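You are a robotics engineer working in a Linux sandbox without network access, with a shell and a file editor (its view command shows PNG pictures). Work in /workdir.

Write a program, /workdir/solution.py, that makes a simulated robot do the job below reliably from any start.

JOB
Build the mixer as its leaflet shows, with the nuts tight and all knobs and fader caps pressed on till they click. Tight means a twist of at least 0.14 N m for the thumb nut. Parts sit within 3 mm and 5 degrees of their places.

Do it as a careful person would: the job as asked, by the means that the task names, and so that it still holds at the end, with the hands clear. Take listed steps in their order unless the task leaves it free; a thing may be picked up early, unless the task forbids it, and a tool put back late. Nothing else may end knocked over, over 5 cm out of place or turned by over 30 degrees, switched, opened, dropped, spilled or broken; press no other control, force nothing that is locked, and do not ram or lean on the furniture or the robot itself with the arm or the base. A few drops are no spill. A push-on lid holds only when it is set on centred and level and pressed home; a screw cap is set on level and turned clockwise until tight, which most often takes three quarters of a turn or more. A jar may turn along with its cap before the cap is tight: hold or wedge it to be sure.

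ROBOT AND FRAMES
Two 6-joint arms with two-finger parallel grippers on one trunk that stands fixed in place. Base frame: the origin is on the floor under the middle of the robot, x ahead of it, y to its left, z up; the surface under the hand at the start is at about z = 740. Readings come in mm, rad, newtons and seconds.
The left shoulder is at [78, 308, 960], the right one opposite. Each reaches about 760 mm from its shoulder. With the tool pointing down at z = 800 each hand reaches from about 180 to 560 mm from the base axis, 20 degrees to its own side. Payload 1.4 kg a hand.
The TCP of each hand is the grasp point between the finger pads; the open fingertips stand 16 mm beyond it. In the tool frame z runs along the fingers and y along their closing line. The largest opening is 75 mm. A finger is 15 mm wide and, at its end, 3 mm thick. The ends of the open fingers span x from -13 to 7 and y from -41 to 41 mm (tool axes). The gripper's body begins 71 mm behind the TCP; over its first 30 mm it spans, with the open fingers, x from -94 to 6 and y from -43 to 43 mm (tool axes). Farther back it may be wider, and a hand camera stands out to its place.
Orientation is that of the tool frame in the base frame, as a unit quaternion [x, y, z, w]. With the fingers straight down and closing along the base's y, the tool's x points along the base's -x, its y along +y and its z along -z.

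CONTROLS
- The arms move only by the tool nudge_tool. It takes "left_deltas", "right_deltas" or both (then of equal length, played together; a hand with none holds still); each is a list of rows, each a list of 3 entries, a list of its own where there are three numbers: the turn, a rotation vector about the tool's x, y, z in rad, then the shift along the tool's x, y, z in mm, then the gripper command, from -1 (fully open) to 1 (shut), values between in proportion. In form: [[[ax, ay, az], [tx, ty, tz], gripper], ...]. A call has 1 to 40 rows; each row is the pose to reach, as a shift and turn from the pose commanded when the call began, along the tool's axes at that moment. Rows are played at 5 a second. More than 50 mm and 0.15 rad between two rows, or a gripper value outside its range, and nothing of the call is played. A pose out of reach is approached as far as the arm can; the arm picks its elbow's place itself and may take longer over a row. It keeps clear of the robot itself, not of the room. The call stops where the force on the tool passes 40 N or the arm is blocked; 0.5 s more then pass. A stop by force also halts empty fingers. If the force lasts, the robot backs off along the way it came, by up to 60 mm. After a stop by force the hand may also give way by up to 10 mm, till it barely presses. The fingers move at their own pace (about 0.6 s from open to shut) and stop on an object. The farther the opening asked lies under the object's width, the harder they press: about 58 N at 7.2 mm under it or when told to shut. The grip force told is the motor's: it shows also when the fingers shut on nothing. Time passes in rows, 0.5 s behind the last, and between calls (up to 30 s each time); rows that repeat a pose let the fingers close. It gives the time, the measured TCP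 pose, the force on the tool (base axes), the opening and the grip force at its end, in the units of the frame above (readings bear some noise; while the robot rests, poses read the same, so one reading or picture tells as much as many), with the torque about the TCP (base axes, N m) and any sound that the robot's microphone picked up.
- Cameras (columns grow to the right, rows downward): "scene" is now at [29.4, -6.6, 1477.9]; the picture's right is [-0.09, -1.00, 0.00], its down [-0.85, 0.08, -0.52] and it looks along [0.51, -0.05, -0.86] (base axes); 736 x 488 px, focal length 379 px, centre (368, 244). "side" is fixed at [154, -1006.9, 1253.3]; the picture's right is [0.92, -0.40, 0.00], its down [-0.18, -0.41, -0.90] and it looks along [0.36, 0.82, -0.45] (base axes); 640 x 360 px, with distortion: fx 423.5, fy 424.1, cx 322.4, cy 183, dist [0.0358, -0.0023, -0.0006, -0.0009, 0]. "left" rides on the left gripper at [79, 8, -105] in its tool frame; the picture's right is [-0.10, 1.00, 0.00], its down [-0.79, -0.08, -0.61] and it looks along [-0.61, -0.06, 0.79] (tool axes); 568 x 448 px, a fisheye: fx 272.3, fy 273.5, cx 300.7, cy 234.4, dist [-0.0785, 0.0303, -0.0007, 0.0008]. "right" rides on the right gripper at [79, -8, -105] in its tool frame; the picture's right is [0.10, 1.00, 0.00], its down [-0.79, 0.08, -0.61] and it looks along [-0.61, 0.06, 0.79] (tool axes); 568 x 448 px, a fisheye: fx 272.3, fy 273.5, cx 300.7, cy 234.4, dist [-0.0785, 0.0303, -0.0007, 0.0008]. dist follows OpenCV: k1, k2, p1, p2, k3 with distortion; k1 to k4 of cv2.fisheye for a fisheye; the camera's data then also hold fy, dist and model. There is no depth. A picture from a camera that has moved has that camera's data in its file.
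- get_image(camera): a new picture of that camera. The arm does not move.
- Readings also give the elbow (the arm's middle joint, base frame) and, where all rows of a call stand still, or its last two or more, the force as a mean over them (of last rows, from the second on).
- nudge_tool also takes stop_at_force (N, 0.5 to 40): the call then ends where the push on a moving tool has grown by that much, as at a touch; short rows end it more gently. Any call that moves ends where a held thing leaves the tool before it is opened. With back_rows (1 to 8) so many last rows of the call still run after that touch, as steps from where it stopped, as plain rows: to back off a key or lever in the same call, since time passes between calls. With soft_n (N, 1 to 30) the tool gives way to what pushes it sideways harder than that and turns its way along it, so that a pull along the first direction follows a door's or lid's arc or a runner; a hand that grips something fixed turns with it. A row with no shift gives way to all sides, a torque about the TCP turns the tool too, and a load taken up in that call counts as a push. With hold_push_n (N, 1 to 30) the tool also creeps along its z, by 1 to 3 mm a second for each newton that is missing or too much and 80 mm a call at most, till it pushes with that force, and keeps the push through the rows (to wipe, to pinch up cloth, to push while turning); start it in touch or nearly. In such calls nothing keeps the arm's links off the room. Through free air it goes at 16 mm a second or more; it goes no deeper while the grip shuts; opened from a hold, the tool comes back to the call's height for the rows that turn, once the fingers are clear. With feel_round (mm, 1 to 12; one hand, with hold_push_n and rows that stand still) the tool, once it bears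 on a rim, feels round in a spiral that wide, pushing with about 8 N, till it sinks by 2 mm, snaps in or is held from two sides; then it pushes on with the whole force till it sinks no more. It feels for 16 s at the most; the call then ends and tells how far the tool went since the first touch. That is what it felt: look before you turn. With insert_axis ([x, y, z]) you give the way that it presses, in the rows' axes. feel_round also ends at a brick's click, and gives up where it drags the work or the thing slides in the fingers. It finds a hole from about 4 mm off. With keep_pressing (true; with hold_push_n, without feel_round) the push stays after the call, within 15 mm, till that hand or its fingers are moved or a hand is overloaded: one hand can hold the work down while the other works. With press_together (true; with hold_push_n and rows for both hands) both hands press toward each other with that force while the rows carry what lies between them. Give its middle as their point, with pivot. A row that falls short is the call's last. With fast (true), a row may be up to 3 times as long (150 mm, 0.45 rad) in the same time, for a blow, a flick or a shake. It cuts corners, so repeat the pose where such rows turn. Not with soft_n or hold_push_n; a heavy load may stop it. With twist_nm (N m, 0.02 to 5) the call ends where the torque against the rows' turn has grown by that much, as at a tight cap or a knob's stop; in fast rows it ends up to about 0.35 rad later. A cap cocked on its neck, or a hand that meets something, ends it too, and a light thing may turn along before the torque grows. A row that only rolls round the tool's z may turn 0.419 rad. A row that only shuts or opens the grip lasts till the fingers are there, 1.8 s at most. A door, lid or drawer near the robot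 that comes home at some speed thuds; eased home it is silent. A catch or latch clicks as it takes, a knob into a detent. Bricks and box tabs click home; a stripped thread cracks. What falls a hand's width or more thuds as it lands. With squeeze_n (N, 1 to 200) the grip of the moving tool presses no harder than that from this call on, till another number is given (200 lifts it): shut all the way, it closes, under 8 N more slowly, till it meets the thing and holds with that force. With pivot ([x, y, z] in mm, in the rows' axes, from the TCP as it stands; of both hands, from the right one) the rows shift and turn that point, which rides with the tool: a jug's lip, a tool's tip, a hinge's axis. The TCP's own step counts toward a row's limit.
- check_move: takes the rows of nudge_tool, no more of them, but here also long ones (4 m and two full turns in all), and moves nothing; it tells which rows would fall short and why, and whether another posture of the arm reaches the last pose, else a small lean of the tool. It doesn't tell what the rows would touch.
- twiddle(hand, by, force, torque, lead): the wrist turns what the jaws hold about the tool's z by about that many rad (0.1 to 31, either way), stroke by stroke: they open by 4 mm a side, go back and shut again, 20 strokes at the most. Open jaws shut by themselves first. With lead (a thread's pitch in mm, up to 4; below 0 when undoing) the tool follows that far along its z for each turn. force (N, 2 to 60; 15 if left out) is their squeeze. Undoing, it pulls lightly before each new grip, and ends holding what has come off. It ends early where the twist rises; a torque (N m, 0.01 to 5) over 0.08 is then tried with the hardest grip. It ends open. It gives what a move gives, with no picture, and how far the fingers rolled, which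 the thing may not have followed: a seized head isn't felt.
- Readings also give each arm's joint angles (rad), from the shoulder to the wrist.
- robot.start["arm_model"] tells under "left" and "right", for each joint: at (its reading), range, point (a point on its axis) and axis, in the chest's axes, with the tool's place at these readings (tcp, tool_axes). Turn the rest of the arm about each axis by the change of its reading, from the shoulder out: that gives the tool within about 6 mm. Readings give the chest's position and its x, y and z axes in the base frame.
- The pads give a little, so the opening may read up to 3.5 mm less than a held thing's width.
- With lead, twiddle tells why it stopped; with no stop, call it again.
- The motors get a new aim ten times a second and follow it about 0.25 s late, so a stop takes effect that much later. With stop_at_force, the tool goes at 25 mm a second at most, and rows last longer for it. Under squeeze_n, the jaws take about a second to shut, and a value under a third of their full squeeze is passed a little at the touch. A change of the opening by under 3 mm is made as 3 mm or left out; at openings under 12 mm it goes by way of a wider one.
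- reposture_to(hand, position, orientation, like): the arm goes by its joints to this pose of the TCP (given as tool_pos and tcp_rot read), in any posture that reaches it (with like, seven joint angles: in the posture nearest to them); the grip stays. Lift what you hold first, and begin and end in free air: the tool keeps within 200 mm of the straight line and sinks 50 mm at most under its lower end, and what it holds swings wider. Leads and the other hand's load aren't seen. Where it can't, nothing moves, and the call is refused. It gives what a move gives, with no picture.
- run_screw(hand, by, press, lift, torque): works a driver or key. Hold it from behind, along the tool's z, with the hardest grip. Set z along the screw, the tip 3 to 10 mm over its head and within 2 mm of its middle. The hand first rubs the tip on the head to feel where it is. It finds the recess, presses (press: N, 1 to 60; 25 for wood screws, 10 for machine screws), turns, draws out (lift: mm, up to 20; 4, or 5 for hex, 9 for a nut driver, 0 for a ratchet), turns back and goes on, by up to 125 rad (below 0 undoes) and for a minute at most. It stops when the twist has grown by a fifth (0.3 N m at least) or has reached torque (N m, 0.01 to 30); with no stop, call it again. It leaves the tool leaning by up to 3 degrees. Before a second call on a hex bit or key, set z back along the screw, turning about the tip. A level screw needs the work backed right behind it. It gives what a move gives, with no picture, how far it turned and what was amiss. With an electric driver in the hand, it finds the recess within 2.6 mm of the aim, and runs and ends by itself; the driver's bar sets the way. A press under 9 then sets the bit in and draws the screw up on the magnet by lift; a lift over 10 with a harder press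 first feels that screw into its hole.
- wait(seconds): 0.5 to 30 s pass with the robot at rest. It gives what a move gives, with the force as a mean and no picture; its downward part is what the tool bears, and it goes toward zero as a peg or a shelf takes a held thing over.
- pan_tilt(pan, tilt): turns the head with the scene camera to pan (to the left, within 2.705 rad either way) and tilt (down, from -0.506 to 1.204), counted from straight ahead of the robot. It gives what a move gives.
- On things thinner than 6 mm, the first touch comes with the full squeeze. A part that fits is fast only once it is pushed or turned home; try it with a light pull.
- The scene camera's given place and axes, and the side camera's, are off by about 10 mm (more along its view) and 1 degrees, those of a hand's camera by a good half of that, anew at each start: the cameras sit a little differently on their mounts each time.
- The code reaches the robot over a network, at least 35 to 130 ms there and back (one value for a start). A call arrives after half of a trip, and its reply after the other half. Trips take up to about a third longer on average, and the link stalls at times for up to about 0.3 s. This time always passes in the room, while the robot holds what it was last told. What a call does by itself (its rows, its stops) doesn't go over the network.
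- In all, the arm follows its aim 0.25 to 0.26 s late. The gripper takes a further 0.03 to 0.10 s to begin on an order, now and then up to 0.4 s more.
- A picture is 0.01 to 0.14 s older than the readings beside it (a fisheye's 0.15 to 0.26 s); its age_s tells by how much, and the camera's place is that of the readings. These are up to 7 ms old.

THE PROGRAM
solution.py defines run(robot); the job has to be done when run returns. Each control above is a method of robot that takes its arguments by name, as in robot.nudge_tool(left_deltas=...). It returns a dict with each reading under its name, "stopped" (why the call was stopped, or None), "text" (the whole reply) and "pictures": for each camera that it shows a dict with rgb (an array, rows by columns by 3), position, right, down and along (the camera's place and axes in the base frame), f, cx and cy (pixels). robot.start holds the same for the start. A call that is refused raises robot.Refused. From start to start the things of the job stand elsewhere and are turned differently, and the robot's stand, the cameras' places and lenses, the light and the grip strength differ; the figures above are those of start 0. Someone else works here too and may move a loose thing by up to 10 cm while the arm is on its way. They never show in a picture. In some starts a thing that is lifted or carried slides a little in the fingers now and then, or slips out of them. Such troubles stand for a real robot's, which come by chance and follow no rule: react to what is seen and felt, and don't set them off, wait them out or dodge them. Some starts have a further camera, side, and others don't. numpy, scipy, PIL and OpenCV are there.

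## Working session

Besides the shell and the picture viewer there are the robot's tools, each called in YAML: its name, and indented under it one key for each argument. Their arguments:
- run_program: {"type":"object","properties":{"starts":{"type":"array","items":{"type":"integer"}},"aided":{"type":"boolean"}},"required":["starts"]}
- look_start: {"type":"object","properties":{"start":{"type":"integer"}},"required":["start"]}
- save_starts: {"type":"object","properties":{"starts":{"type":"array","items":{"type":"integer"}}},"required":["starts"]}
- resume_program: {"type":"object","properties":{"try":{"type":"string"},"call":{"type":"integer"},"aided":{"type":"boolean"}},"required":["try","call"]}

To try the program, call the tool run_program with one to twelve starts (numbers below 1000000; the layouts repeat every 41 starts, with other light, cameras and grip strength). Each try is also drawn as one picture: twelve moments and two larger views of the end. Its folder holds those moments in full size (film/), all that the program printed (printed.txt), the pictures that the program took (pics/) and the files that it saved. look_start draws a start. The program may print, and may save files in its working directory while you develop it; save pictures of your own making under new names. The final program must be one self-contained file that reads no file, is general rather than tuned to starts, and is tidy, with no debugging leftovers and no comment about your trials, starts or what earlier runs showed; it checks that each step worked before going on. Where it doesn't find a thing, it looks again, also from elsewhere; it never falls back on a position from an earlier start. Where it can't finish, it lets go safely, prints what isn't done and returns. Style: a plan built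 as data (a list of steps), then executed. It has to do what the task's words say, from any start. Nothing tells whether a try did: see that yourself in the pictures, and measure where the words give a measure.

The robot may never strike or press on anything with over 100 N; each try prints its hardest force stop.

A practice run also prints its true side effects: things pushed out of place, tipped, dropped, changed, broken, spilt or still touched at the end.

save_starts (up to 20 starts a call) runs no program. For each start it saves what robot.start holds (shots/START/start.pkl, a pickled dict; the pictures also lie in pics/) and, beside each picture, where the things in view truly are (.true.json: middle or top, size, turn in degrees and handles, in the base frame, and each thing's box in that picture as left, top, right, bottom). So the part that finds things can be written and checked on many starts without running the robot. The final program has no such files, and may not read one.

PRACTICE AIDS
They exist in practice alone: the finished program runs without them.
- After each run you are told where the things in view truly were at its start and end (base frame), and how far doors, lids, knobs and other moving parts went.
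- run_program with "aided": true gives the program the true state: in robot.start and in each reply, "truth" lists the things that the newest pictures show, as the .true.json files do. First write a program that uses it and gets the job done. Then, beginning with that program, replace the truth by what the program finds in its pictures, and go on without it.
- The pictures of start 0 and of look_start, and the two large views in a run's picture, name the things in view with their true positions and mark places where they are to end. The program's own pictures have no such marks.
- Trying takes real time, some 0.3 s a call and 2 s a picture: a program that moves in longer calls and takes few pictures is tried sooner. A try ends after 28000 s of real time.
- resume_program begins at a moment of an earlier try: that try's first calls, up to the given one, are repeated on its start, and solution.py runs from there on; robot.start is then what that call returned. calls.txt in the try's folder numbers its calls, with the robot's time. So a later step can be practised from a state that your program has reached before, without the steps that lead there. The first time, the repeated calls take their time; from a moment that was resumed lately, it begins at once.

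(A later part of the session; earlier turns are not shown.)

View /workdir/v/a.png

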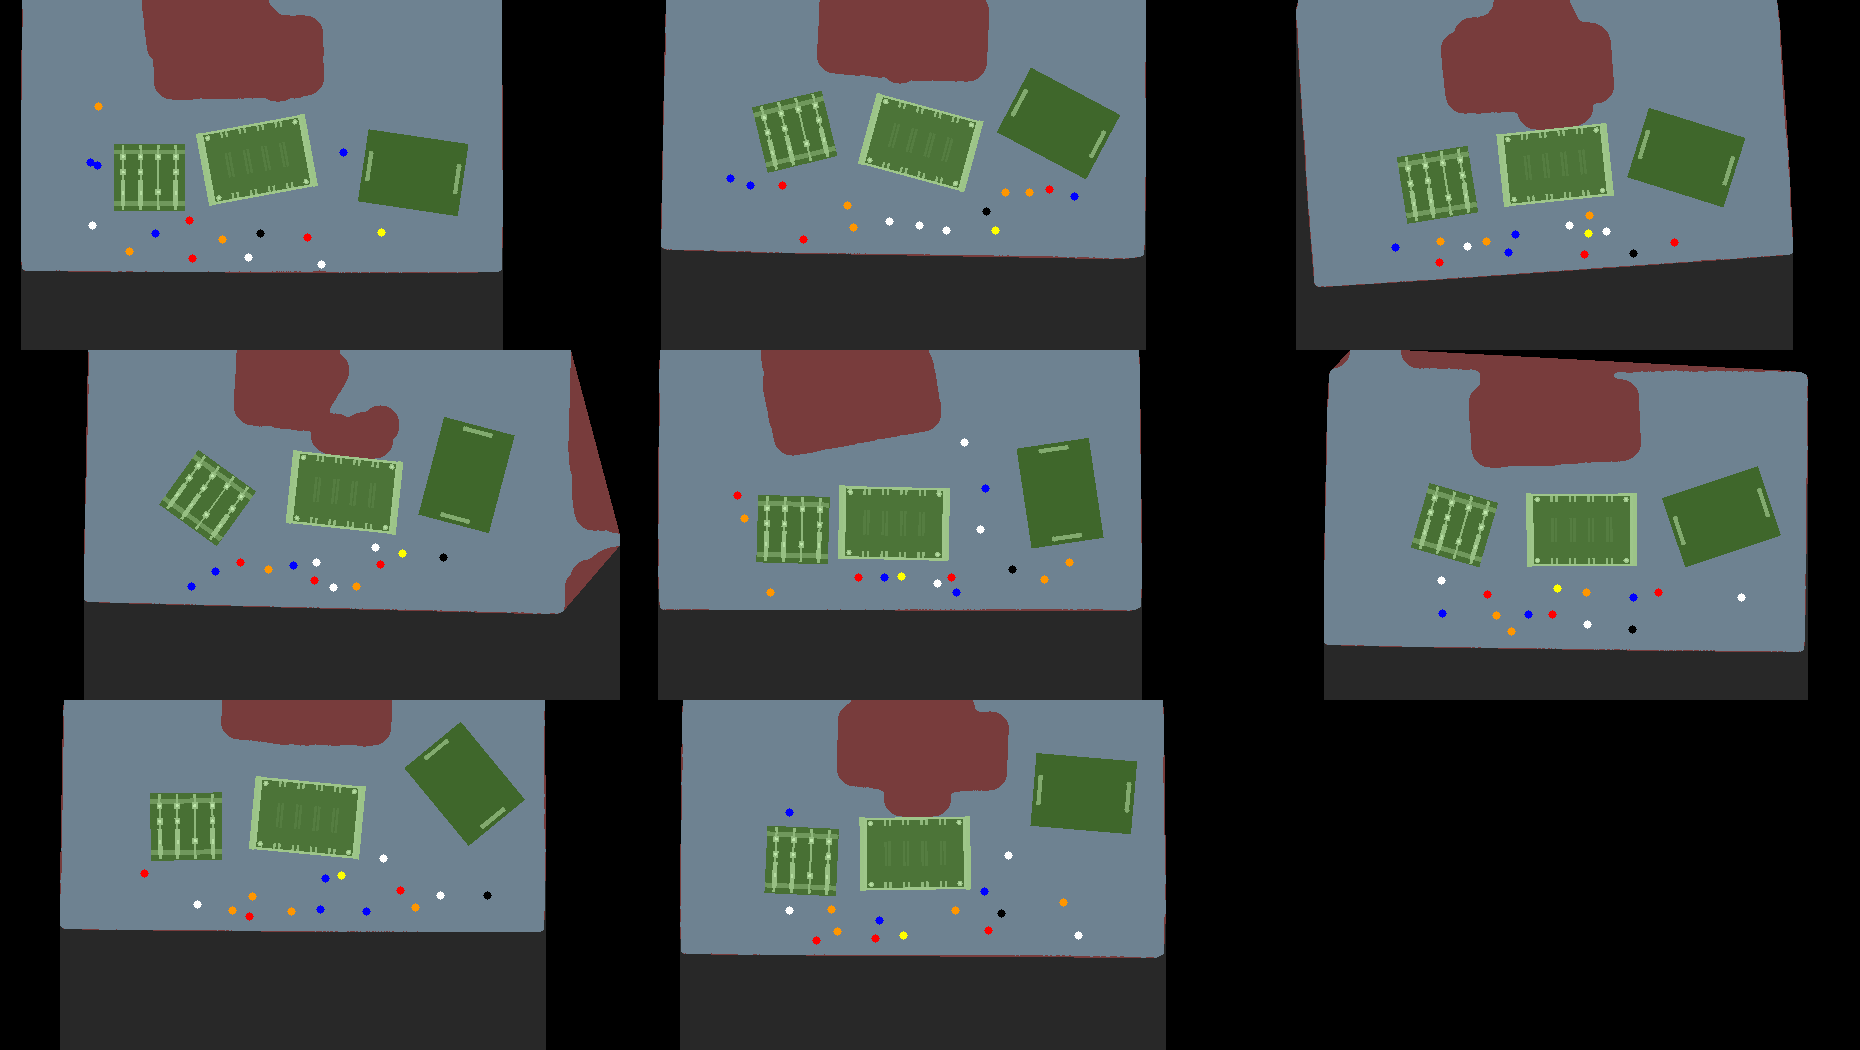

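```bash
cd /workdir; ls; wc -l src/*.py; cat mk.sh; cat src/a_geometry.py src/b_vision.py
```

```text
__pycache__
cal.pkl
crop.py
dv.py
gs.pkl
gs2.pkl
hx.py
ids.sh
kin.py
lib.py
mdl.py
mixer.py
mk.sh
mont.py
pics
poses.pkl
poses2.pkl
runs
shots
show.py
solution.py
src
start0
sv.py
t1.py
t10.py
t11.py
t12.py
t13.py
t14.py
t2.py
t3.py
t4.py
t4b.py
t4c.py
t5.py
t6.py
t7.py
t8.py
t9.py
trk.py
truth.py
v
  145 src/a_geometry.py
  262 src/b_vision.py
  114 src/c_models.py
  219 src/d_rig.py
  153 src/e_views.py
  139 src/f_bench.py
  235 src/g_planning.py
 1267 total
cat /workdir/src/[a-z]_*.py > /workdir/mixer.py
"""Builds the kit mixer: cards, faceplate, thumb nuts, knobs and fader caps.

Lengths are in mm and angles in rad. Poses are 4 x 4 matrices in the robot's base frame unless a
name says otherwise. The hand cameras fit outline models of the parts to their pictures; the same
fits calibrate the arms, and every grasp and fit is steered and checked by them.
"""
import copy
import itertools

import cv2
import numpy as np
from numpy.linalg import inv, norm
from scipy.spatial.transform import Rotation

TABLE = 740.0
UP = np.array([0.0, 0.0, 1.0])
DEG = np.pi / 180


class Trouble(Exception):
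    """A step did not work."""


# ---------------------------------------------------------------- geometry

def pose(turn=np.eye(3), place=(0, 0, 0)):
    T = np.eye(4)
    T[:3, :3], T[:3, 3] = turn, place
    return T


def shift(x=0.0, y=0.0, z=0.0):
    return pose(place=(x, y, z))


def rotation(vector):
    return Rotation.from_rotvec(vector).as_matrix()


def rotation_vector(R):
    return Rotation.from_matrix(R[..., :3, :3]).as_rotvec()


def about_z(angle):
    c, s = np.cos(angle), np.sin(angle)
    return np.array([[c, -s, 0], [s, c, 0], [0, 0, 1.0]])


def on_table(x, y, yaw=0.0):
    return pose(about_z(yaw), (x, y, TABLE))


def yaw_of(T):
    return np.arctan2(T[1, 0] - T[0, 1], T[0, 0] + T[1, 1])


def lean_of(T):
    return np.arccos(np.clip(T[2, 2], -1, 1))


def levelled(T):
    return pose(about_z(yaw_of(T)), T[:3, 3])


def wrap(angle, period=2 * np.pi):
    return (angle + period / 2) % period - period / 2


def apply(T, points):
    return np.asarray(points, float) @ T[:3, :3].T + T[:3, 3]


def twist(x):
    return pose(rotation(x[:3]), x[3:])


def untwist(T):
    return np.r_[rotation_vector(T), T[:3, 3]]


def gap_between(A, B):
    """The turn and shift, along the base's axes, that take pose A to pose B."""
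    return np.r_[rotation_vector(B[:3, :3] @ A[:3, :3].T), B[:3, 3] - A[:3, 3]]


def moved(T, gap):
    return pose(rotation(gap[:3]) @ T[:3, :3], T[:3, 3] + gap[3:])


def hand_pose(place, yaw, tilt):
    """Fingers down, leaning by tilt so that they point towards yaw, and closing level across it."""
    return pose(about_z(yaw) @ rotation([0, -tilt, 0]) @ np.diag([-1.0, 1, -1]), place)


# ---------------------------------------------------------------- kinematics

ARM_BASE = np.array([60.0, 300.0, 960.0])
SHOULDER_AHEAD, UPPER_ARM, FOREARM, FOREARM_BEND, WRIST_LINK = 20.0, 264.0, 252.25, 0.2402, 74.0
TCP_FROM_WRIST = np.array([44.0, 0.0, 166.3])
JOINT_LOW = np.array([-2.4, -1.4, 0.75, -1.44, 0.2, -1.93])
JOINT_HIGH = np.array([2.4, 1.9, 2.8, 1.44, 2.94, 1.93])


def forward(q, side):
    """The tool pose at joint angles q and its Jacobian (turn, shift). side: 1 left, -1 right."""
    across = np.array([-np.sin(q[0]), np.cos(q[0]), 0])
    out = np.cross(across, UP)
    pitches = np.cumsum(q[1:4]) - [0, FOREARM_BEND, 0]
    links = np.outer(np.sin(pitches), out) + np.outer(np.cos(pitches), UP)
    base = ARM_BASE * [1, side, 1]
    points = np.cumsum([base, SHOULDER_AHEAD * out, *(links * [[UPPER_ARM], [FOREARM], [WRIST_LINK]]), 0 * UP], 0)
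    hinge = np.cross(across, links[2])
    z = np.cos(q[4]) * across + np.sin(q[4]) * links[2]
    x = np.cos(q[5]) * hinge + np.sin(q[5]) * np.cross(z, hinge)
    R = np.c_[x, np.cross(z, x), z]
    tcp = points[-1] + R @ TCP_FROM_WRIST
    axes = np.array([UP, across, across, across, hinge, z])
    return pose(R, tcp), np.vstack([axes.T, np.cross(axes, tcp - points).T])


def backward(T, side):
    """Joint angles for one tool pose or many; out of reach the elbow's angle falls below its bend."""
    x, z = T[..., :3, 0], T[..., :3, 2]
    wrist = T[..., :3, 3] - T[..., :3, :3] @ TCP_FROM_WRIST - ARM_BASE * [1, side, 1]
    swing = np.arctan2(wrist[..., 1], wrist[..., 0])
    c, s = np.cos(swing), np.sin(swing)
    pitch = np.arctan2(z[..., 0] * c + z[..., 1] * s, z[..., 2]) % (2 * np.pi)
    hinge = np.stack([np.cos(pitch) * c, np.cos(pitch) * s, -np.sin(pitch)], -1)
    roll = np.arctan2((x * np.cross(z, hinge)).sum(-1), (x * hinge).sum(-1))
    out = norm(wrist[..., :2], axis=-1) - SHOULDER_AHEAD - WRIST_LINK * np.sin(pitch)
    up = wrist[..., 2] - WRIST_LINK * np.cos(pitch)
    cosine = (out ** 2 + up ** 2 - UPPER_ARM ** 2 - FOREARM ** 2) / (2 * UPPER_ARM * FOREARM)
    bend = np.arccos(np.clip(cosine, -1, 1))
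    shoulder = np.arctan2(out, up) - np.arctan2(FOREARM * np.sin(bend), UPPER_ARM + FOREARM * np.cos(bend))
    elbow = bend + FOREARM_BEND
    return np.stack([swing, shoulder, elbow - np.maximum(cosine - 1, 0), pitch - shoulder - elbow,
                     np.arccos(np.clip(z[..., 1] * c - z[..., 0] * s, -1, 1)), roll], -1)


def ease(T, side):
    """How far (rad) the joints stay inside their comfortable ranges at a tool pose; below 0 outside."""
    q = backward(np.asarray(T), side)
    return np.minimum(q - JOINT_LOW, JOINT_HIGH - q).min(-1)


# ---------------------------------------------------------------- pictures and outline fitting

ANY = (-1, -1, -1)
OPPONENT = np.array([[0.4, 0.55, 0.25], [0.95, -1.05, 0.1], [0.45, 0.45, -0.9]])
BODY_ROW = 325  # the gripper's body fills a hand camera's picture from this row on


class Picture:
    """A camera's picture with its lens model. Points are in the camera's own frame."""

    def __init__(self, data):
        self.rgb = np.asarray(data["rgb"])
        axes = Rotation.from_matrix(np.array([data["right"], data["down"], data["along"]]).T)
        self.pose = pose(axes.as_matrix(), data["position"])
        self.focal = np.array([data["f"], data.get("fy", data["f"])])
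        self.centre = np.array([data["cx"], data["cy"]])
        self.fisheye = data["dist"] if data.get("model") == "fisheye" else None
        self.slopes = {}

    def stretch(self, angle):
        return np.polyval([*self.fisheye[::-1], 1], angle ** 2)

    def project(self, points):
        if self.fisheye is None:
            return points[..., :2] / points[..., 2:] * self.focal + self.centre
        radius = norm(points[..., :2], axis=-1) + 1e-9
        angle = np.minimum(np.arctan2(radius, points[..., 2]), 1.6)
        return points[..., :2] * (angle * self.stretch(angle) / radius)[..., None] * self.focal + self.centre

    def rays(self, pixels):
        flat = (np.asarray(pixels, float) - self.centre) / self.focal
        radius = norm(flat, axis=-1) + 1e-9
        angle = np.arctan(radius)
        if self.fisheye is not None:
            for _ in range(8):
                angle = radius / self.stretch(angle)
        return np.concatenate([flat * (np.sin(angle) / radius)[..., None], np.cos(angle)[..., None]], -1)

    def shows(self, pixels, rim=5):
        rows, columns = self.rgb.shape[:2]
        if self.fisheye is None:
            return ((pixels > rim) & (pixels < [columns - 1 - rim, rows - 1 - rim])).all(-1)
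        inside = ((pixels > rim) & (pixels < [columns - 1 - rim, BODY_ROW])).all(-1)
        return inside & (norm((pixels - self.centre) / self.focal, axis=-1) < 0.98)

    def colours(self, pixels):
        pixels = pixels.astype(np.float32)
        return cv2.remap(self.rgb, pixels[..., 0], pixels[..., 1], cv2.INTER_LINEAR).astype(float)

    def gradients(self, blur):
        if blur not in self.slopes:
            smooth = cv2.GaussianBlur(self.rgb.astype(np.float32), (0, 0), blur)
            level = cv2.GaussianBlur(smooth.mean(2), (0, 0), 3)[..., None]
            gain = (130 / (level + 30)) ** 0.7 * blur / 8
            smooth = smooth @ OPPONENT.T.astype(np.float32)
            self.slopes[blur] = [cv2.Sobel(smooth, cv2.CV_32F, *way) * gain for way in ((1, 0), (0, 1))]
        return self.slopes[blur]


class Solid:
    """A convex body between two matching polygons; a flat one is a mark on a surface."""

    def __init__(self, lower, upper, top, side=None, tracked=True, flat=False):
        V = self.corners = np.vstack([lower, upper]).astype(float)
        n = len(lower)
        i, j = np.arange(n), (np.arange(n) + 1) % n
        self.middle = V.mean(0)
        self.radius = norm(V - self.middle, axis=1).max()
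        normals = np.vstack([np.cross(V[j + n] - V[i], V[i + n] - V[j]), np.cross(V[1] - V[0], V[2] - V[1]),
                             np.cross(V[n + 1] - V[n], V[n + 2] - V[n + 1])])
        faces = np.vstack([(V[i] + V[j] + V[i + n] + V[j + n]) / 4, V[:n].mean(0), V[n:].mean(0)])
        outward = np.sign(((faces - self.middle) * normals).sum(1))
        self.normals = normals * (outward / norm(normals, axis=1))[:, None]
        self.offsets = (self.normals * faces).sum(1)
        edges = np.vstack([np.c_[i + n, j + n, i, 0 * i + n + 1], np.c_[i, j, i, 0 * i + n], np.c_[j, j + n, i, j]])
        self.edges = edges[:n] if flat else edges  # two corners and two faces each
        self.sharp = (self.normals[self.edges[:, 2]] * self.normals[self.edges[:, 3]]).sum(1) < 0.6
        side = np.multiply(top, 0.62) if side is None else side
        self.colours = np.where((self.normals[:, 2] > 0.6)[:, None] | flat, top, side).astype(float)
        self.tracked = tracked

    def at(self, T):
        other = copy.copy(self)
        other.corners, other.middle, other.normals = apply(T, self.corners), apply(T, self.middle), self.normals @ T[:3, :3].T
        other.offsets = self.offsets + other.normals @ T[:3, 3]
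        return other


def box(xs, ys, zs, *colours, **options):
    ring = [(xs[0], ys[0]), (xs[1], ys[0]), (xs[1], ys[1]), (xs[0], ys[1])]
    return Solid(*([(x, y, z) for x, y in ring] for z in zs), *colours, **options)


def around(middle, half):
    return middle - half, middle + half


def cylinder(x, y, radius, zs, *colours, sides=16, **options):
    angles = np.arange(sides) * 2 * np.pi / sides
    ring = np.c_[np.cos(angles), np.sin(angles)] * 2 / (1 + np.cos(np.pi / sides))
    rings = (np.c_[ring * r + (x, y), np.full(sides, z)] for r, z in zip(np.broadcast_to(radius, 2), zs))
    return Solid(*rings, *colours, **options)


def cast(scene, rays):
    """Colour, index and distance of the solid that each ray meets. scene: (solids, pose) pairs."""
    colour, index, depth = np.full((len(rays), 3), -1.0), np.full(len(rays), -1), np.full(len(rays), np.inf)
    count = itertools.count()
    for solids, T in scene:
        eye, ways = -T[:3, 3] @ T[:3, :3], rays @ T[:3, :3]
        for solid, k in zip(solids, count):
            sight = solid.middle - eye
            tangent = sight @ sight - solid.radius ** 2
            near = np.nonzero(ways @ sight > (np.sqrt(tangent) if tangent > 0 else -np.inf))[0]
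            if len(near):
                slope = ways[near] @ solid.normals.T
                reach = (solid.offsets - solid.normals @ eye) / np.where(abs(slope) < 1e-9, 1e-9, slope)
                entries = np.where(slope <= -1e-9, reach, -np.inf)
                entry, leave = entries.max(1), np.where(slope > -1e-9, reach, np.inf).min(1)
                hit = (0 < entry) & (entry < leave) & (entry < depth[near])
                near = near[hit]
                colour[near], index[near], depth[near] = solid.colours[entries.argmax(1)[hit]], k, entry[hit]
    return colour, index, depth


class Outline:
    """The visible edge points of a model, with their normals and colour steps in a picture."""

    def __init__(self, picture, solids, T, others=(), spacing=4.0):
        self.picture = picture
        eye = -T[:3, 3] @ T[:3, :3]
        ends, owner = [], []
        for k, solid in enumerate(solids):
            if solid.tracked:
                a, b = (solid.normals @ eye > solid.offsets)[solid.edges[:, 2:]].T
                ends.append(solid.corners[solid.edges[(a != b) | (a & b & solid.sharp), :2]])
                owner += [k] * len(ends[-1])
        ends = np.vstack(ends)
        lengths = norm(np.diff(picture.project(apply(T, ends)), axis=1)[:, 0], axis=1)
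        counts = np.minimum(lengths / spacing + np.arange(len(ends)) * 0.618 % 1, 60).astype(int)
        edge = np.repeat(np.arange(len(ends)), counts)
        part = (np.arange(len(edge)) - (np.cumsum(counts) - counts)[edge] + 0.5) / counts[edge]
        along = (ends[:, 1] - ends[:, 0])[edge]
        self.points, self.owner = ends[edge, 0] + part[:, None] * along, np.array(owner, int)[edge]
        self.pixels = picture.project(apply(T, self.points))
        along = picture.project(apply(T, self.points + along * 1e-3)) - self.pixels
        self.normals = along[:, ::-1] * [-1, 1] / (norm(along, axis=1)[:, None] + 1e-12)
        self.steps = np.zeros_like(self.points)
        self.keep(picture.shows(self.pixels))
        beside = np.vstack([self.pixels + 0.6 * self.normals, self.pixels - 0.6 * self.normals])
        colour, index, depth = (np.array(np.split(a, 2)) for a in cast([(solids, T), *others], picture.rays(beside)))
        own = index == self.owner
        in_front = np.where(own, np.inf, depth).min(0) > norm(apply(T, self.points), axis=1) - 6
        unknown = colour[..., 0] < 0
        steps = (colour[0] - colour[1]) @ OPPONENT.T
        sizes = norm(steps, axis=1)
        self.steps = np.where(unknown.any(0)[:, None], 0, steps / (sizes[:, None] + 1e-9))
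        self.keep(own.any(0) & in_front & (unknown.any(0) | (sizes > 22)) & ~(unknown.all(0) & own.all(0)))

    def __len__(self):
        return len(self.points)

    def keep(self, which):
        for name in ("points", "owner", "pixels", "normals", "steps"):
            setattr(self, name, getattr(self, name)[which])

    def response(self, offsets, blur):
        """How strongly the picture shows each point's edge at the given pixel offsets from it."""
        at = (self.pixels[:, None] + offsets).astype(np.float32)
        gx, gy = (cv2.remap(g, at[..., 0], at[..., 1], cv2.INTER_CUBIC if blur < 1 else cv2.INTER_LINEAR)
                  for g in self.picture.gradients(blur))
        nx, ny = self.normals.T[..., None, None].astype(np.float32)
        across, along = gx * nx + gy * ny, gy * nx - gx * ny
        size = norm(across, axis=-1)
        expected = (across * self.steps[:, None].astype(np.float32)).sum(-1)
        match = np.where(self.steps.any(1)[:, None], expected, 0.7 * size)
        return match * np.clip(match / (np.hypot(size, 1.5 * norm(along, axis=-1)) + 1e-3), 0, 1)

    def nearest_edges(self, reach):
        """For each point the offset of the best edge along its normal, and a weight for it."""
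        way = np.arange(-reach - 0.5, reach + 0.51, 0.5)
        offsets, aside = way[:, None] * self.normals[:, None], 0.8 * self.normals[:, None, ::-1] * [1, -1]
        r = sum(self.response(offsets + s * aside, 0.8 if reach < 6 else 1.2) for s in (-1, 1)) / 2
        mid = r[:, 1:-1]
        peaks = (mid >= r[:, :-2]) & (mid > r[:, 2:]) & (mid > 2.2)
        merit = peaks * mid / (mid + 6) * np.exp(-0.7 * (way[1:-1] / reach) ** 2)
        best = merit.argmax(1)
        a, b, c = (r[np.arange(len(r)), best + k] for k in range(3))
        between = 0.25 * np.clip((a - c) / np.minimum(a - 2 * b + c, -1e-6), -1, 1)
        return way[best + 1] + between, (merit.max(1) > 0) * b / (b + 6)

    def jacobian(self, T, normals):
        """Pixel shifts along the normals for a small turn and shift of the model in its own frame."""
        points = apply(T, self.points)
        pixels = self.picture.project(points)
        slopes = np.stack([((self.picture.project(points + 0.01 * axis) - pixels) * normals).sum(1) * 100
                           for axis in T[:3, :3].T], 1)
        return np.c_[np.cross(self.points, slopes), slopes]


class Fit:
    """A model drawn onto a picture's edges, from `start`, and held near `guess` by `spread`."""

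    def __init__(self, picture, solids, guess, spread, others=(), start=None, reaches=(10, 6, 4, 2.5, 2), spacing=4.0):
        self.pose, self.quality, self.merit = guess if start is None else start, 0.0, 0.0
        prior = np.diag(np.asarray(spread, float) ** -2)
        for reach in reaches:
            outline = Outline(picture, solids, self.pose, others, spacing)
            if len(outline) < 8:
                return
            offsets, strength = outline.nearest_edges(reach)
            A, away, x = outline.jacobian(self.pose, outline.normals), untwist(inv(guess) @ self.pose), np.zeros(6)
            for limit in np.geomspace(reach * 1.3, max(reach * 0.4, 1.3), 6):
                weights = strength * np.clip(1 - ((offsets - A @ x) / limit) ** 2, 0, 1) ** 2 / (reach * 0.35) ** 2
                self.information = A.T @ (A * weights[:, None]) + prior
                x = np.linalg.solve(self.information, A.T @ (weights * offsets) - prior @ away)
            self.pose = self.pose @ twist(x)
        self.outline, self.found = outline, (strength > 0) & (abs(offsets - A @ x) < 1)
        self.quality = self.found.mean()
        self.merit = self.quality * len(outline) ** 0.3


def likely_poses(picture, solids, T, others, slide, roll, zoom, count):
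    """Poses near T whose outlines match best when slid (px), rolled and zoomed in the picture."""
    outline = Outline(picture, solids, T, others, 5.0)
    if len(outline) < 8:
        return []
    outline.keep(np.random.default_rng(0).permutation(len(outline))[:300])
    n, step, middle = len(outline), 2.5, outline.pixels.mean(0)
    spokes = outline.pixels - middle
    size = norm(spokes, axis=1).max()
    half, pad = int(slide / step) + 1, int(size * np.hypot(roll, zoom) / step) + 2
    line = np.arange(-half - pad, half + pad + 1) * step
    r = outline.response(np.stack(np.meshgrid(line, line), -1).reshape(-1, 2), 1.6).reshape(n, len(line), -1)
    windows = np.lib.stride_tricks.sliding_window_view(r / (r + 6), (2 * half + 1,) * 2, axis=(1, 2))
    trials = []
    for angle, scale in itertools.product(*(np.arange(-int(v * size / 4), int(v * size / 4) + 1) * 4 / size
                                            for v in (roll, zoom))):
        warped = (1 + scale) * spokes @ about_z(angle)[:2, :2]
        column, row = (np.round((warped - spokes) / step).astype(int) + pad).T
        scores = windows[np.arange(n), row, column].sum(0)
        best = np.array(np.unravel_index(scores.argmax(), scores.shape))
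        trials.append((scores.max(), middle + warped + step * (best[::-1] - half)))
    chosen, poses = [], []
    for _, pixels in sorted(trials, key=lambda trial: -trial[0]):
        if len(chosen) < count and all(norm(pixels - other, axis=1).mean() > 5 for other in chosen):
            chosen.append(pixels)
            X, damping = T, np.diag(np.array([0.01, 0.01, 0.05, 30, 30, 30]) ** -2)
            for _ in range(3):
                A = np.vstack([outline.jacobian(X, axis) for axis in np.eye(2)])
                miss = (pixels - picture.project(apply(X, outline.points))).T.ravel()
                X = X @ twist(np.linalg.solve(A.T @ A / n + damping, A.T @ miss / n))
            poses.append(X)
    return poses


def locate(picture, solids, guess, spread, others=(), slide=40, roll=6 * DEG, zoom=0.08, count=3):
    """The best fit of a model whose pose in the camera's frame is roughly known."""
    starts = [guess] + likely_poses(picture, solids, guess, others, slide, roll, zoom, count)
    return max((Fit(picture, solids, guess, spread, others, start) for start in starts), key=lambda fit: fit.merit)
```

```bash
cd /workdir; cat src/c_models.py src/d_rig.py
```

```text
# ---------------------------------------------------------------- the kit and the fingers
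# The mixer's frame has x towards the MAIN side, y towards the GAIN row and z up from its foot.

COLUMNS = (-69, -23, 23, 69)  # CH1, CH2, CH3, MAIN
GAIN_ROW, TONE_ROW, MAIN_ROW, FADER_ROW = 52, 14, -36, -38
STUDS = [(x, y) for x in (-111, 111) for y in (-76, 76)]
RACK_SLOTS = (-66, -22, 22, 66)
RACK_FLOOR, CASE_FLOOR, PLATE_FOOT, PLATE_TOP, STUD_TOP, SHAFT_TOP, LEVER_TOP = 6.0, 8.0, 49.0, 50.5, 60.5, 68.0, 63.0
HANDLE_X, HANDLE_Z = 111.0, 31.0
SIGNS = (-1, 1)
GROUND = [box((-900, 900), (-900, 900), (-20, 0), (112, 130, 145), tracked=False)]


def card_model(main, x=0.0, z=0.0):
    board = ((200, 75, 65), (125, 38, 25)) if main else ((70, 125, 75), (40, 58, 25))
    solids = [box(around(x, 1.26), (-72, 72), (z, z + 35.7), *board)]
    solids += [box(around(x, 2.4), (s * 72, s * 80), (z, z + 37.7), (62, 60, 60), (38, 35, 35)) for s in SIGNS]
    for y in (GAIN_ROW, MAIN_ROW if main else TONE_ROW):
        solids += [box(around(x, 5.85), around(y, 6.9), (z + 26.6, z + 39.5), (55, 90, 95), (40, 58, 52)),
                   cylinder(x, y, 2.5, (z + 39.5, z + 60), (170, 165, 160), (125, 115, 105), sides=10)]
    if not main:
        solids += [box(around(x, 4.7), around(FADER_ROW, 31.9), (z + 28.6, z + 39.7), ANY),
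                   box(around(x, 1.2), around(FADER_ROW, 4), (z + 39.7, z + 55), ANY)]
    return solids


def rack_model():
    solids = [box((-88.2, 88.2), (-83.1, 83.1), (0, RACK_FLOOR), (155, 115, 75))]
    for a, b in zip((-89.5, *RACK_SLOTS), (*RACK_SLOTS, 89.5)):
        solids += [box((a + 1.6, b - 1.6), around(s * 64, 4.9), (RACK_FLOOR, 26), (190, 140, 90), (110, 70, 35))
                   for s in SIGNS]
    return solids


def case_model():
    wall, red = ((80, 80, 82), (48, 48, 50)), (175, 50, 40)
    solids = [box((-122, 122), (-86, 86), (2, CASE_FLOOR), (35, 105, 55))]
    for s in SIGNS:
        solids += [box((-126.7, 126.7), (s * 85.9, s * 89.5), (2, PLATE_FOOT), *wall),
                   box((s * 122, s * 126.7), (-86, 86), (2, PLATE_FOOT), *wall),
                   box((s * 126.7, s * 137.1), (-90.7, 90.7), (2, 48.2), (125, 85, 60))]
        for x in COLUMNS:
            main = x == COLUMNS[-1]
            solids.append(box(around(x + s * 4.7, 1.75), (-29.6, 29.6), (CASE_FLOOR, 12.8), red if main else (40, 40, 40)))
            solids += [box(around(x + s * 6.2, 1.6), around(end * 78.9, 7.2), (CASE_FLOOR, 42.3), red if main else (200, 195, 175))
                       for end in SIGNS]
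    for x, y in STUDS:
        solids += [cylinder(x, y, 5.5, (CASE_FLOOR, PLATE_FOOT), (170, 170, 170), ANY, sides=6, tracked=False),
                   cylinder(x, y, 1.9, (PLATE_FOOT, STUD_TOP), ANY, sides=8)]
    return solids


def plate_model(z=0.0, hole=(85, 100, 110)):
    cream, face = (225, 215, 190), (z + 1.5, z + 1.52)
    solids = [box((-125, 125), (-90, 90), (z, face[0]), cream, cream)]
    for x in COLUMNS:
        main = x == COLUMNS[-1]
        solids += [cylinder(x, y, 4.35, face, hole, flat=True) for y in (GAIN_ROW, MAIN_ROW if main else TONE_ROW)]
        if not main:
            solids.append(box(around(x, 2.7), around(FADER_ROW, 28), face, hole, flat=True))
    solids += [cylinder(x, y, 3.4, face, hole, flat=True) for x, y in STUDS]
    for k, lamp in enumerate([(170, 60, 50), (200, 160, 60)] + [(75, 130, 70)] * 4):
        solids += [box(around(x, 3.1), around(23.1 - 5.83 * k, 1.6), face, lamp, flat=True) for x in (64, 74)]
    for x in (-HANDLE_X, HANDLE_X):
        solids += [cylinder(x, y, 5, (face[0], z + 30), ANY, sides=6, tracked=False) for y in (-32, 32)]
        solids.append(box(around(x, 4), (-36, 36), around(z + HANDLE_Z, 4), ANY, tracked=False))
    return solids


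def knob_model(radius, height, colour):
    return [cylinder(0, 0, radius, (0, height - 2.4), colour, colour, sides=20),
            cylinder(0, 0, (radius, radius - 1.4), (height - 2.4, height), colour, colour, sides=20)]


def nut_model(brass=(150, 115, 30)):
    return [cylinder(0, 0, (7, 9.4), (0, 3.7), brass, brass, sides=20), cylinder(0, 0, 9.4, (3.7, 11.3), brass, brass, sides=20),
            cylinder(0, 0, (9.4, 3), (11.3, 13), brass, brass, sides=20), cylinder(0, 0, 2.5, (13, 13.02), (40, 28, 8), flat=True)]


def cap_model():
    return [box((-6.6, 6.6), (-11.9, 11.9), (0, 12.4), (215, 205, 195), (95, 98, 98))]


PART_MODELS = {"nut": nut_model(), "red": knob_model(8.5, 18, (140, 30, 28)), "blue": knob_model(8.5, 18, (35, 65, 140)),
               "yellow": knob_model(8.5, 18, (160, 125, 20)), "black": knob_model(14, 18, ANY), "cap": cap_model()}


def closed_model():
    """What shows of the mixer once the faceplate is on."""
    solids = [box((-126.7, 126.7), (-89.5, 89.5), (2, PLATE_FOOT), (48, 48, 50), (48, 48, 50))]
    solids += [box((s * 126.7, s * 137.1), (-90.7, 90.7), (2, 48.2), (125, 85, 60)) for s in SIGNS]
    solids += [cylinder(x, y, 1.9, (PLATE_TOP, STUD_TOP), ANY, sides=8) for x, y in STUDS]
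    for x in COLUMNS:
        main = x == COLUMNS[-1]
        solids += [cylinder(x, y, 2.5, (PLATE_TOP, SHAFT_TOP), (170, 165, 160), (125, 115, 105), sides=10)
                   for y in (GAIN_ROW, MAIN_ROW if main else TONE_ROW)]
        if not main:
            solids.append(box(around(x, 1.2), around(FADER_ROW, 4), (PLATE_TOP, LEVER_TOP), ANY))
    return solids + plate_model(PLATE_FOOT, (70, 65, 55))


# A finger's sections from tip to root, in the tool's frame: z, x from, x to, y from, y to.
FINGER = ((16, -4.7, 7.2, 0, 2.6), (-8.9, -24.8, 6.5, 0.3, 7.4), (-48, -65.8, 7.2, 4.2, 22.9), (-70, -80, 7, 4, 24))


def finger_model(opening):
    solids = []
    for s in SIGNS:
        rings = [[(x, s * (opening / 2 + y), z) for x, y in ((x0, y0), (x1, y0), (x1, y1), (0.3 * x0 + 0.7 * x1, y1))]
                 for z, x0, x1, y0, y1 in FINGER]
        solids += [Solid(rings[k + 1], rings[k], (30, 30, 32), (30, 30, 32), tracked=k < 2) for k in range(3)]
    return solids


# ---------------------------------------------------------------- the robot

LOOSE = (0.2, 0.2, 0.2, 50, 50, 50)
FULL_OPENING = 75.0
CRUISE = 130.0  # the height over the table at which the TCP clears everything of the kit
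TRIM_LIMIT = np.array([0.1, 0.1, 0.1, 15, 15, 15])
BACKDROP = ([box((-5e3, 5e3), (-5e3, 5e3), (900, 910), (120, 125, 130), (120, 125, 130), tracked=False)], np.eye(4))


class Calibration:
    """A Kalman filter for the errors of both arms' readings and the places of the large things."""

    ARM_SPREAD = np.array([0.03, 0.03, 0.04, 0.06, 0.04, 0.05, 0.002, 0.006, 0.012, 0.012, 0.004, 0.008])
    NOISE = np.diag([0.004, 0.004, 0.003, 1.2, 1.2, 1.0]) ** 2
    THINGS = ("case", "rack", "plate")

    def __init__(self):
        self.state = np.zeros(2 * len(self.ARM_SPREAD) + 3 * len(self.THINGS))
        self.covariance = np.diag(np.r_[self.ARM_SPREAD, self.ARM_SPREAD, np.ones(3 * len(self.THINGS))] ** 2)

    def slot(self, thing):
        first = 2 * len(self.ARM_SPREAD) + 3 * self.THINGS.index(thing)
        return slice(first, first + 3)

    def place(self, thing):
        return on_table(*self.state[self.slot(thing)])

    def put(self, thing, T, spread=30.0):
        slot = self.slot(thing)
        self.state[slot] = *T[:2, 3], yaw_of(T)
        self.covariance[slot], self.covariance[:, slot] = 0, 0
        self.covariance[slot, slot] = np.diag([spread, spread, spread / 200]) ** 2

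    def loosen(self, thing, spread):
        slot = self.slot(thing)
        self.covariance[slot, slot] += np.diag([spread, spread, spread / 150]) ** 2

    def effects(self, reading, side):
        """How joint offsets, sag under the arm's weight and a leaning base would move the tool."""
        q = backward(reading, side)
        J = forward(q, side)[1]
        lever = -(J[5] + np.cross(J[:3].T, reading[:3, :3] @ [-35, 0, -100])[:, 2]) / 100
        lever[1:3] += np.array([5.8 * np.sin(q[1]), 0]) + 1.8 * np.sin(q[1] + q[2] - FOREARM_BEND)
        arm = reading[:3, 3] - ARM_BASE * [1, side, 1]
        H, first = np.zeros((6, len(self.state))), len(self.ARM_SPREAD) * (side < 0)
        H[:, first:first + len(self.ARM_SPREAD)] = np.c_[J, (J * lever)[:, 1:5],
                                                         np.vstack([np.eye(3), np.cross(np.eye(3), arm).T])[:, :2]]
        return H

    def true_pose(self, reading, side):
        return moved(reading, self.effects(reading, side) @ self.state)

    def reading_for(self, T, side):
        reading = T
        for _ in range(4):
            reading = moved(T, -self.effects(reading, side) @ self.state)
        return reading

    def learn(self, thing, reading, side, thing_in_tool, height=0.0):
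        """Takes in one sighting; says whether it agreed with what is known."""
        place, slot = self.place(thing) @ shift(z=height), self.slot(thing)
        seen = place @ inv(thing_in_tool)
        surprise = gap_between(self.true_pose(reading, side), seen)
        H = self.effects(reading, side)
        H[3:5, slot][:, :2] = -np.eye(2)
        H[:, slot.stop - 1] = -np.r_[UP, np.cross(UP, seen[:3, 3] - place[:3, 3])]
        S = H @ self.covariance @ H.T + self.NOISE
        self.misfit = surprise @ np.linalg.solve(S, surprise)
        if self.misfit > 60:
            return False
        gain = self.covariance @ H.T @ inv(S)
        self.state += gain @ surprise
        self.covariance -= gain @ S @ gain.T
        return True


class Arm:
    """One arm with its gripper and camera. Its goals are true poses; `aim` is what it was last told."""

    def __init__(self, rig, name, side):
        self.rig, self.name, self.side = rig, name, side
        self.read(rig.robot.start)
        self.aim, self.width = self.reading, self.opening
        self.trim, self.table_tint, self.load = np.zeros(6), None, None
        self.tool_in_camera = inv(Picture(rig.robot.start["pictures"][name]).pose) @ self.reading

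    def read(self, reply):
        turn, place = reply[self.name + "_tcp_rot"], reply[self.name + "_tool_pos"]
        self.reading = pose(Rotation.from_quat(turn).as_matrix(), place)
        self.opening = reply[self.name + "_opening"]
        self.force = np.array(reply[self.name + "_wrist_force"])
        self.torque = np.array(reply[self.name + "_torque"])

    @property
    def pose(self):
        return self.rig.calibration.true_pose(self.reading, self.side)

    @property
    def camera(self):
        return self.pose @ inv(self.tool_in_camera)

    def aim_for(self, goal):
        return moved(self.rig.calibration.reading_for(goal, self.side), self.trim)

    def move(self, *goals, **options):
        return self.rig.move({self: goals}, **options)

    def settle(self, goal, within=0.8, turn=0.5 * DEG, tries=5, known=False):
        """Goes to a goal and takes out what friction and sag leave over. known: it was told to go there."""
        for k in range(tries):
            if k or not known:
                self.move(goal)
            miss = gap_between(self.pose, goal)
            if norm(miss[3:]) < within and norm(miss[:3]) < turn:
                break
            if k < tries - 1:
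                self.trim = np.clip(self.trim + 0.8 * miss, -TRIM_LIMIT, TRIM_LIMIT)

    def within_reach(self, T):
        """The pose T, drawn back towards the shoulder if the arm cannot take it with ease."""
        inward = ARM_BASE[:2] * [1, self.side] - T[:2, 3]
        for back in range(0, 160, 2):
            nearer = shift(*(inward * back / norm(inward))) @ T
            if ease(nearer, self.side) > 0:
                return nearer
        raise Trouble(f"the {self.name} arm does not reach")

    def raised(self, T, height=CRUISE):
        return self.within_reach(shift(z=max(0, TABLE + height - T[2, 3])) @ T)

    def way_to(self, goal, height=CRUISE):
        """Up, across by even turns of the joints, and down."""
        start, end = self.raised(self.pose, height), self.raised(goal, height)
        a, b = backward(start, self.side), backward(end, self.side)
        count = int(max(norm(gap_between(start, end)[3:]) / 35, abs(b - a).max() / 0.12)) + 1
        return [forward(a + (b - a) * k / count, self.side)[0] for k in range(count + 1)] + [goal]

    def travel(self, goal, width=None, height=CRUISE):
        if self.move(*self.way_to(goal, height), width=width)["stopped"]:
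            raise Trouble(f"the {self.name} arm was stopped on its way")

    def lower(self, goal):
        """Goes the last bit of the way gently, and gives up if the hand meets something."""
        self.move(goal, step=6, stop_at_force=20)
        if norm(gap_between(self.pose, goal)[3:]) > 4.5:
            self.move(goal, step=3, stop_at_force=12)
            if norm(gap_between(self.pose, goal)[3:]) > 4.5:
                raise Trouble(f"the {self.name} hand met something")
        self.settle(goal, 1.2, 1 * DEG, 2, known=True)

    def relax(self):
        """Takes the push off whatever the hand touches."""
        self.move(self.pose, step=5)

    def rise(self, height=CRUISE):
        self.move(self.within_reach(shift(z=20) @ self.pose), self.raised(shift(z=20) @ self.pose, height), step=20)

    def grip(self, width, squeeze=200):
        return self.rig.play({self: [self.aim] * (7 if squeeze < 200 else 3)}, width, squeeze_n=squeeze)

    def picture(self):
        return self.rig.picture(self.name)

    def fingers(self):
        return finger_model(self.opening), self.tool_in_camera

    def find_fingers(self, picture):
        """Learns from the fingers' outline how the camera really sits on the gripper."""
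        fit = locate(picture, finger_model(self.opening), self.tool_in_camera, (0.008, 0.008, 0.008, 5, 5, 5),
                     [BACKDROP], slide=35, roll=0, zoom=0.12)
        if fit.quality > 0.7:
            self.tool_in_camera = fit.pose
        return fit


class Rig:
    """The robot's controls, with both arms' readings kept up to date."""

    def __init__(self, robot):
        self.robot, self.calibration = robot, Calibration()
        self.left, self.right = self.arms = Arm(self, "left", 1), Arm(self, "right", -1)

    def call(self, control, **arguments):
        reply = getattr(self.robot, control)(**arguments)
        for arm in self.arms:
            arm.read(reply)
        return reply

    def picture(self, camera):
        return Picture(self.robot.get_image(camera=camera)["pictures"][camera])

    def move(self, routes, width=None, step=40.0, turn=0.14, rest=1, **options):
        """Takes each arm through its goals on straight lines, together; the grip changes on the way."""
        aims = {arm: [arm.aim] + [arm.aim_for(goal) for goal in goals] for arm, goals in routes.items()}
        paths = {arm: [] for arm in routes}
        for leg in range(min(map(len, routes.values()))):
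            gaps = {arm: gap_between(*aims[arm][leg:leg + 2]) for arm in routes}
            count = int(max(max(norm(gap[:3]) / turn, norm(gap[3:]) / step) for gap in gaps.values())) + 1
            for arm, gap in gaps.items():
                paths[arm] += [moved(aims[arm][leg], gap * (k + 1) / count) for k in range(count)]
        return self.play({arm: path + [aims[arm][-1]] * rest for arm, path in paths.items()}, width, **options)

    def play(self, paths, width=None, **options):
        for first in range(0, max(map(len, paths.values())), 40):
            rows = {}
            for arm, path in paths.items():
                arm.width = arm.width if width is None else width
                grip = float(np.clip(1 - 2 * arm.width / FULL_OPENING, -1, 1))
                steps = [untwist(inv(arm.aim) @ aim) for aim in path[first:first + 40]]
                rows[arm.name + "_deltas"] = [[step[:3].tolist(), step[3:].tolist(), grip] for step in steps]
            reply = self.call("nudge_tool", **rows, **options)
            cut_short = bool(reply["stopped"]) or "out of reach" in reply["text"]
            for arm, path in paths.items():
                arm.aim = arm.reading if cut_short else path[first:first + 40][-1]
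            if cut_short:
                break
        return reply
```

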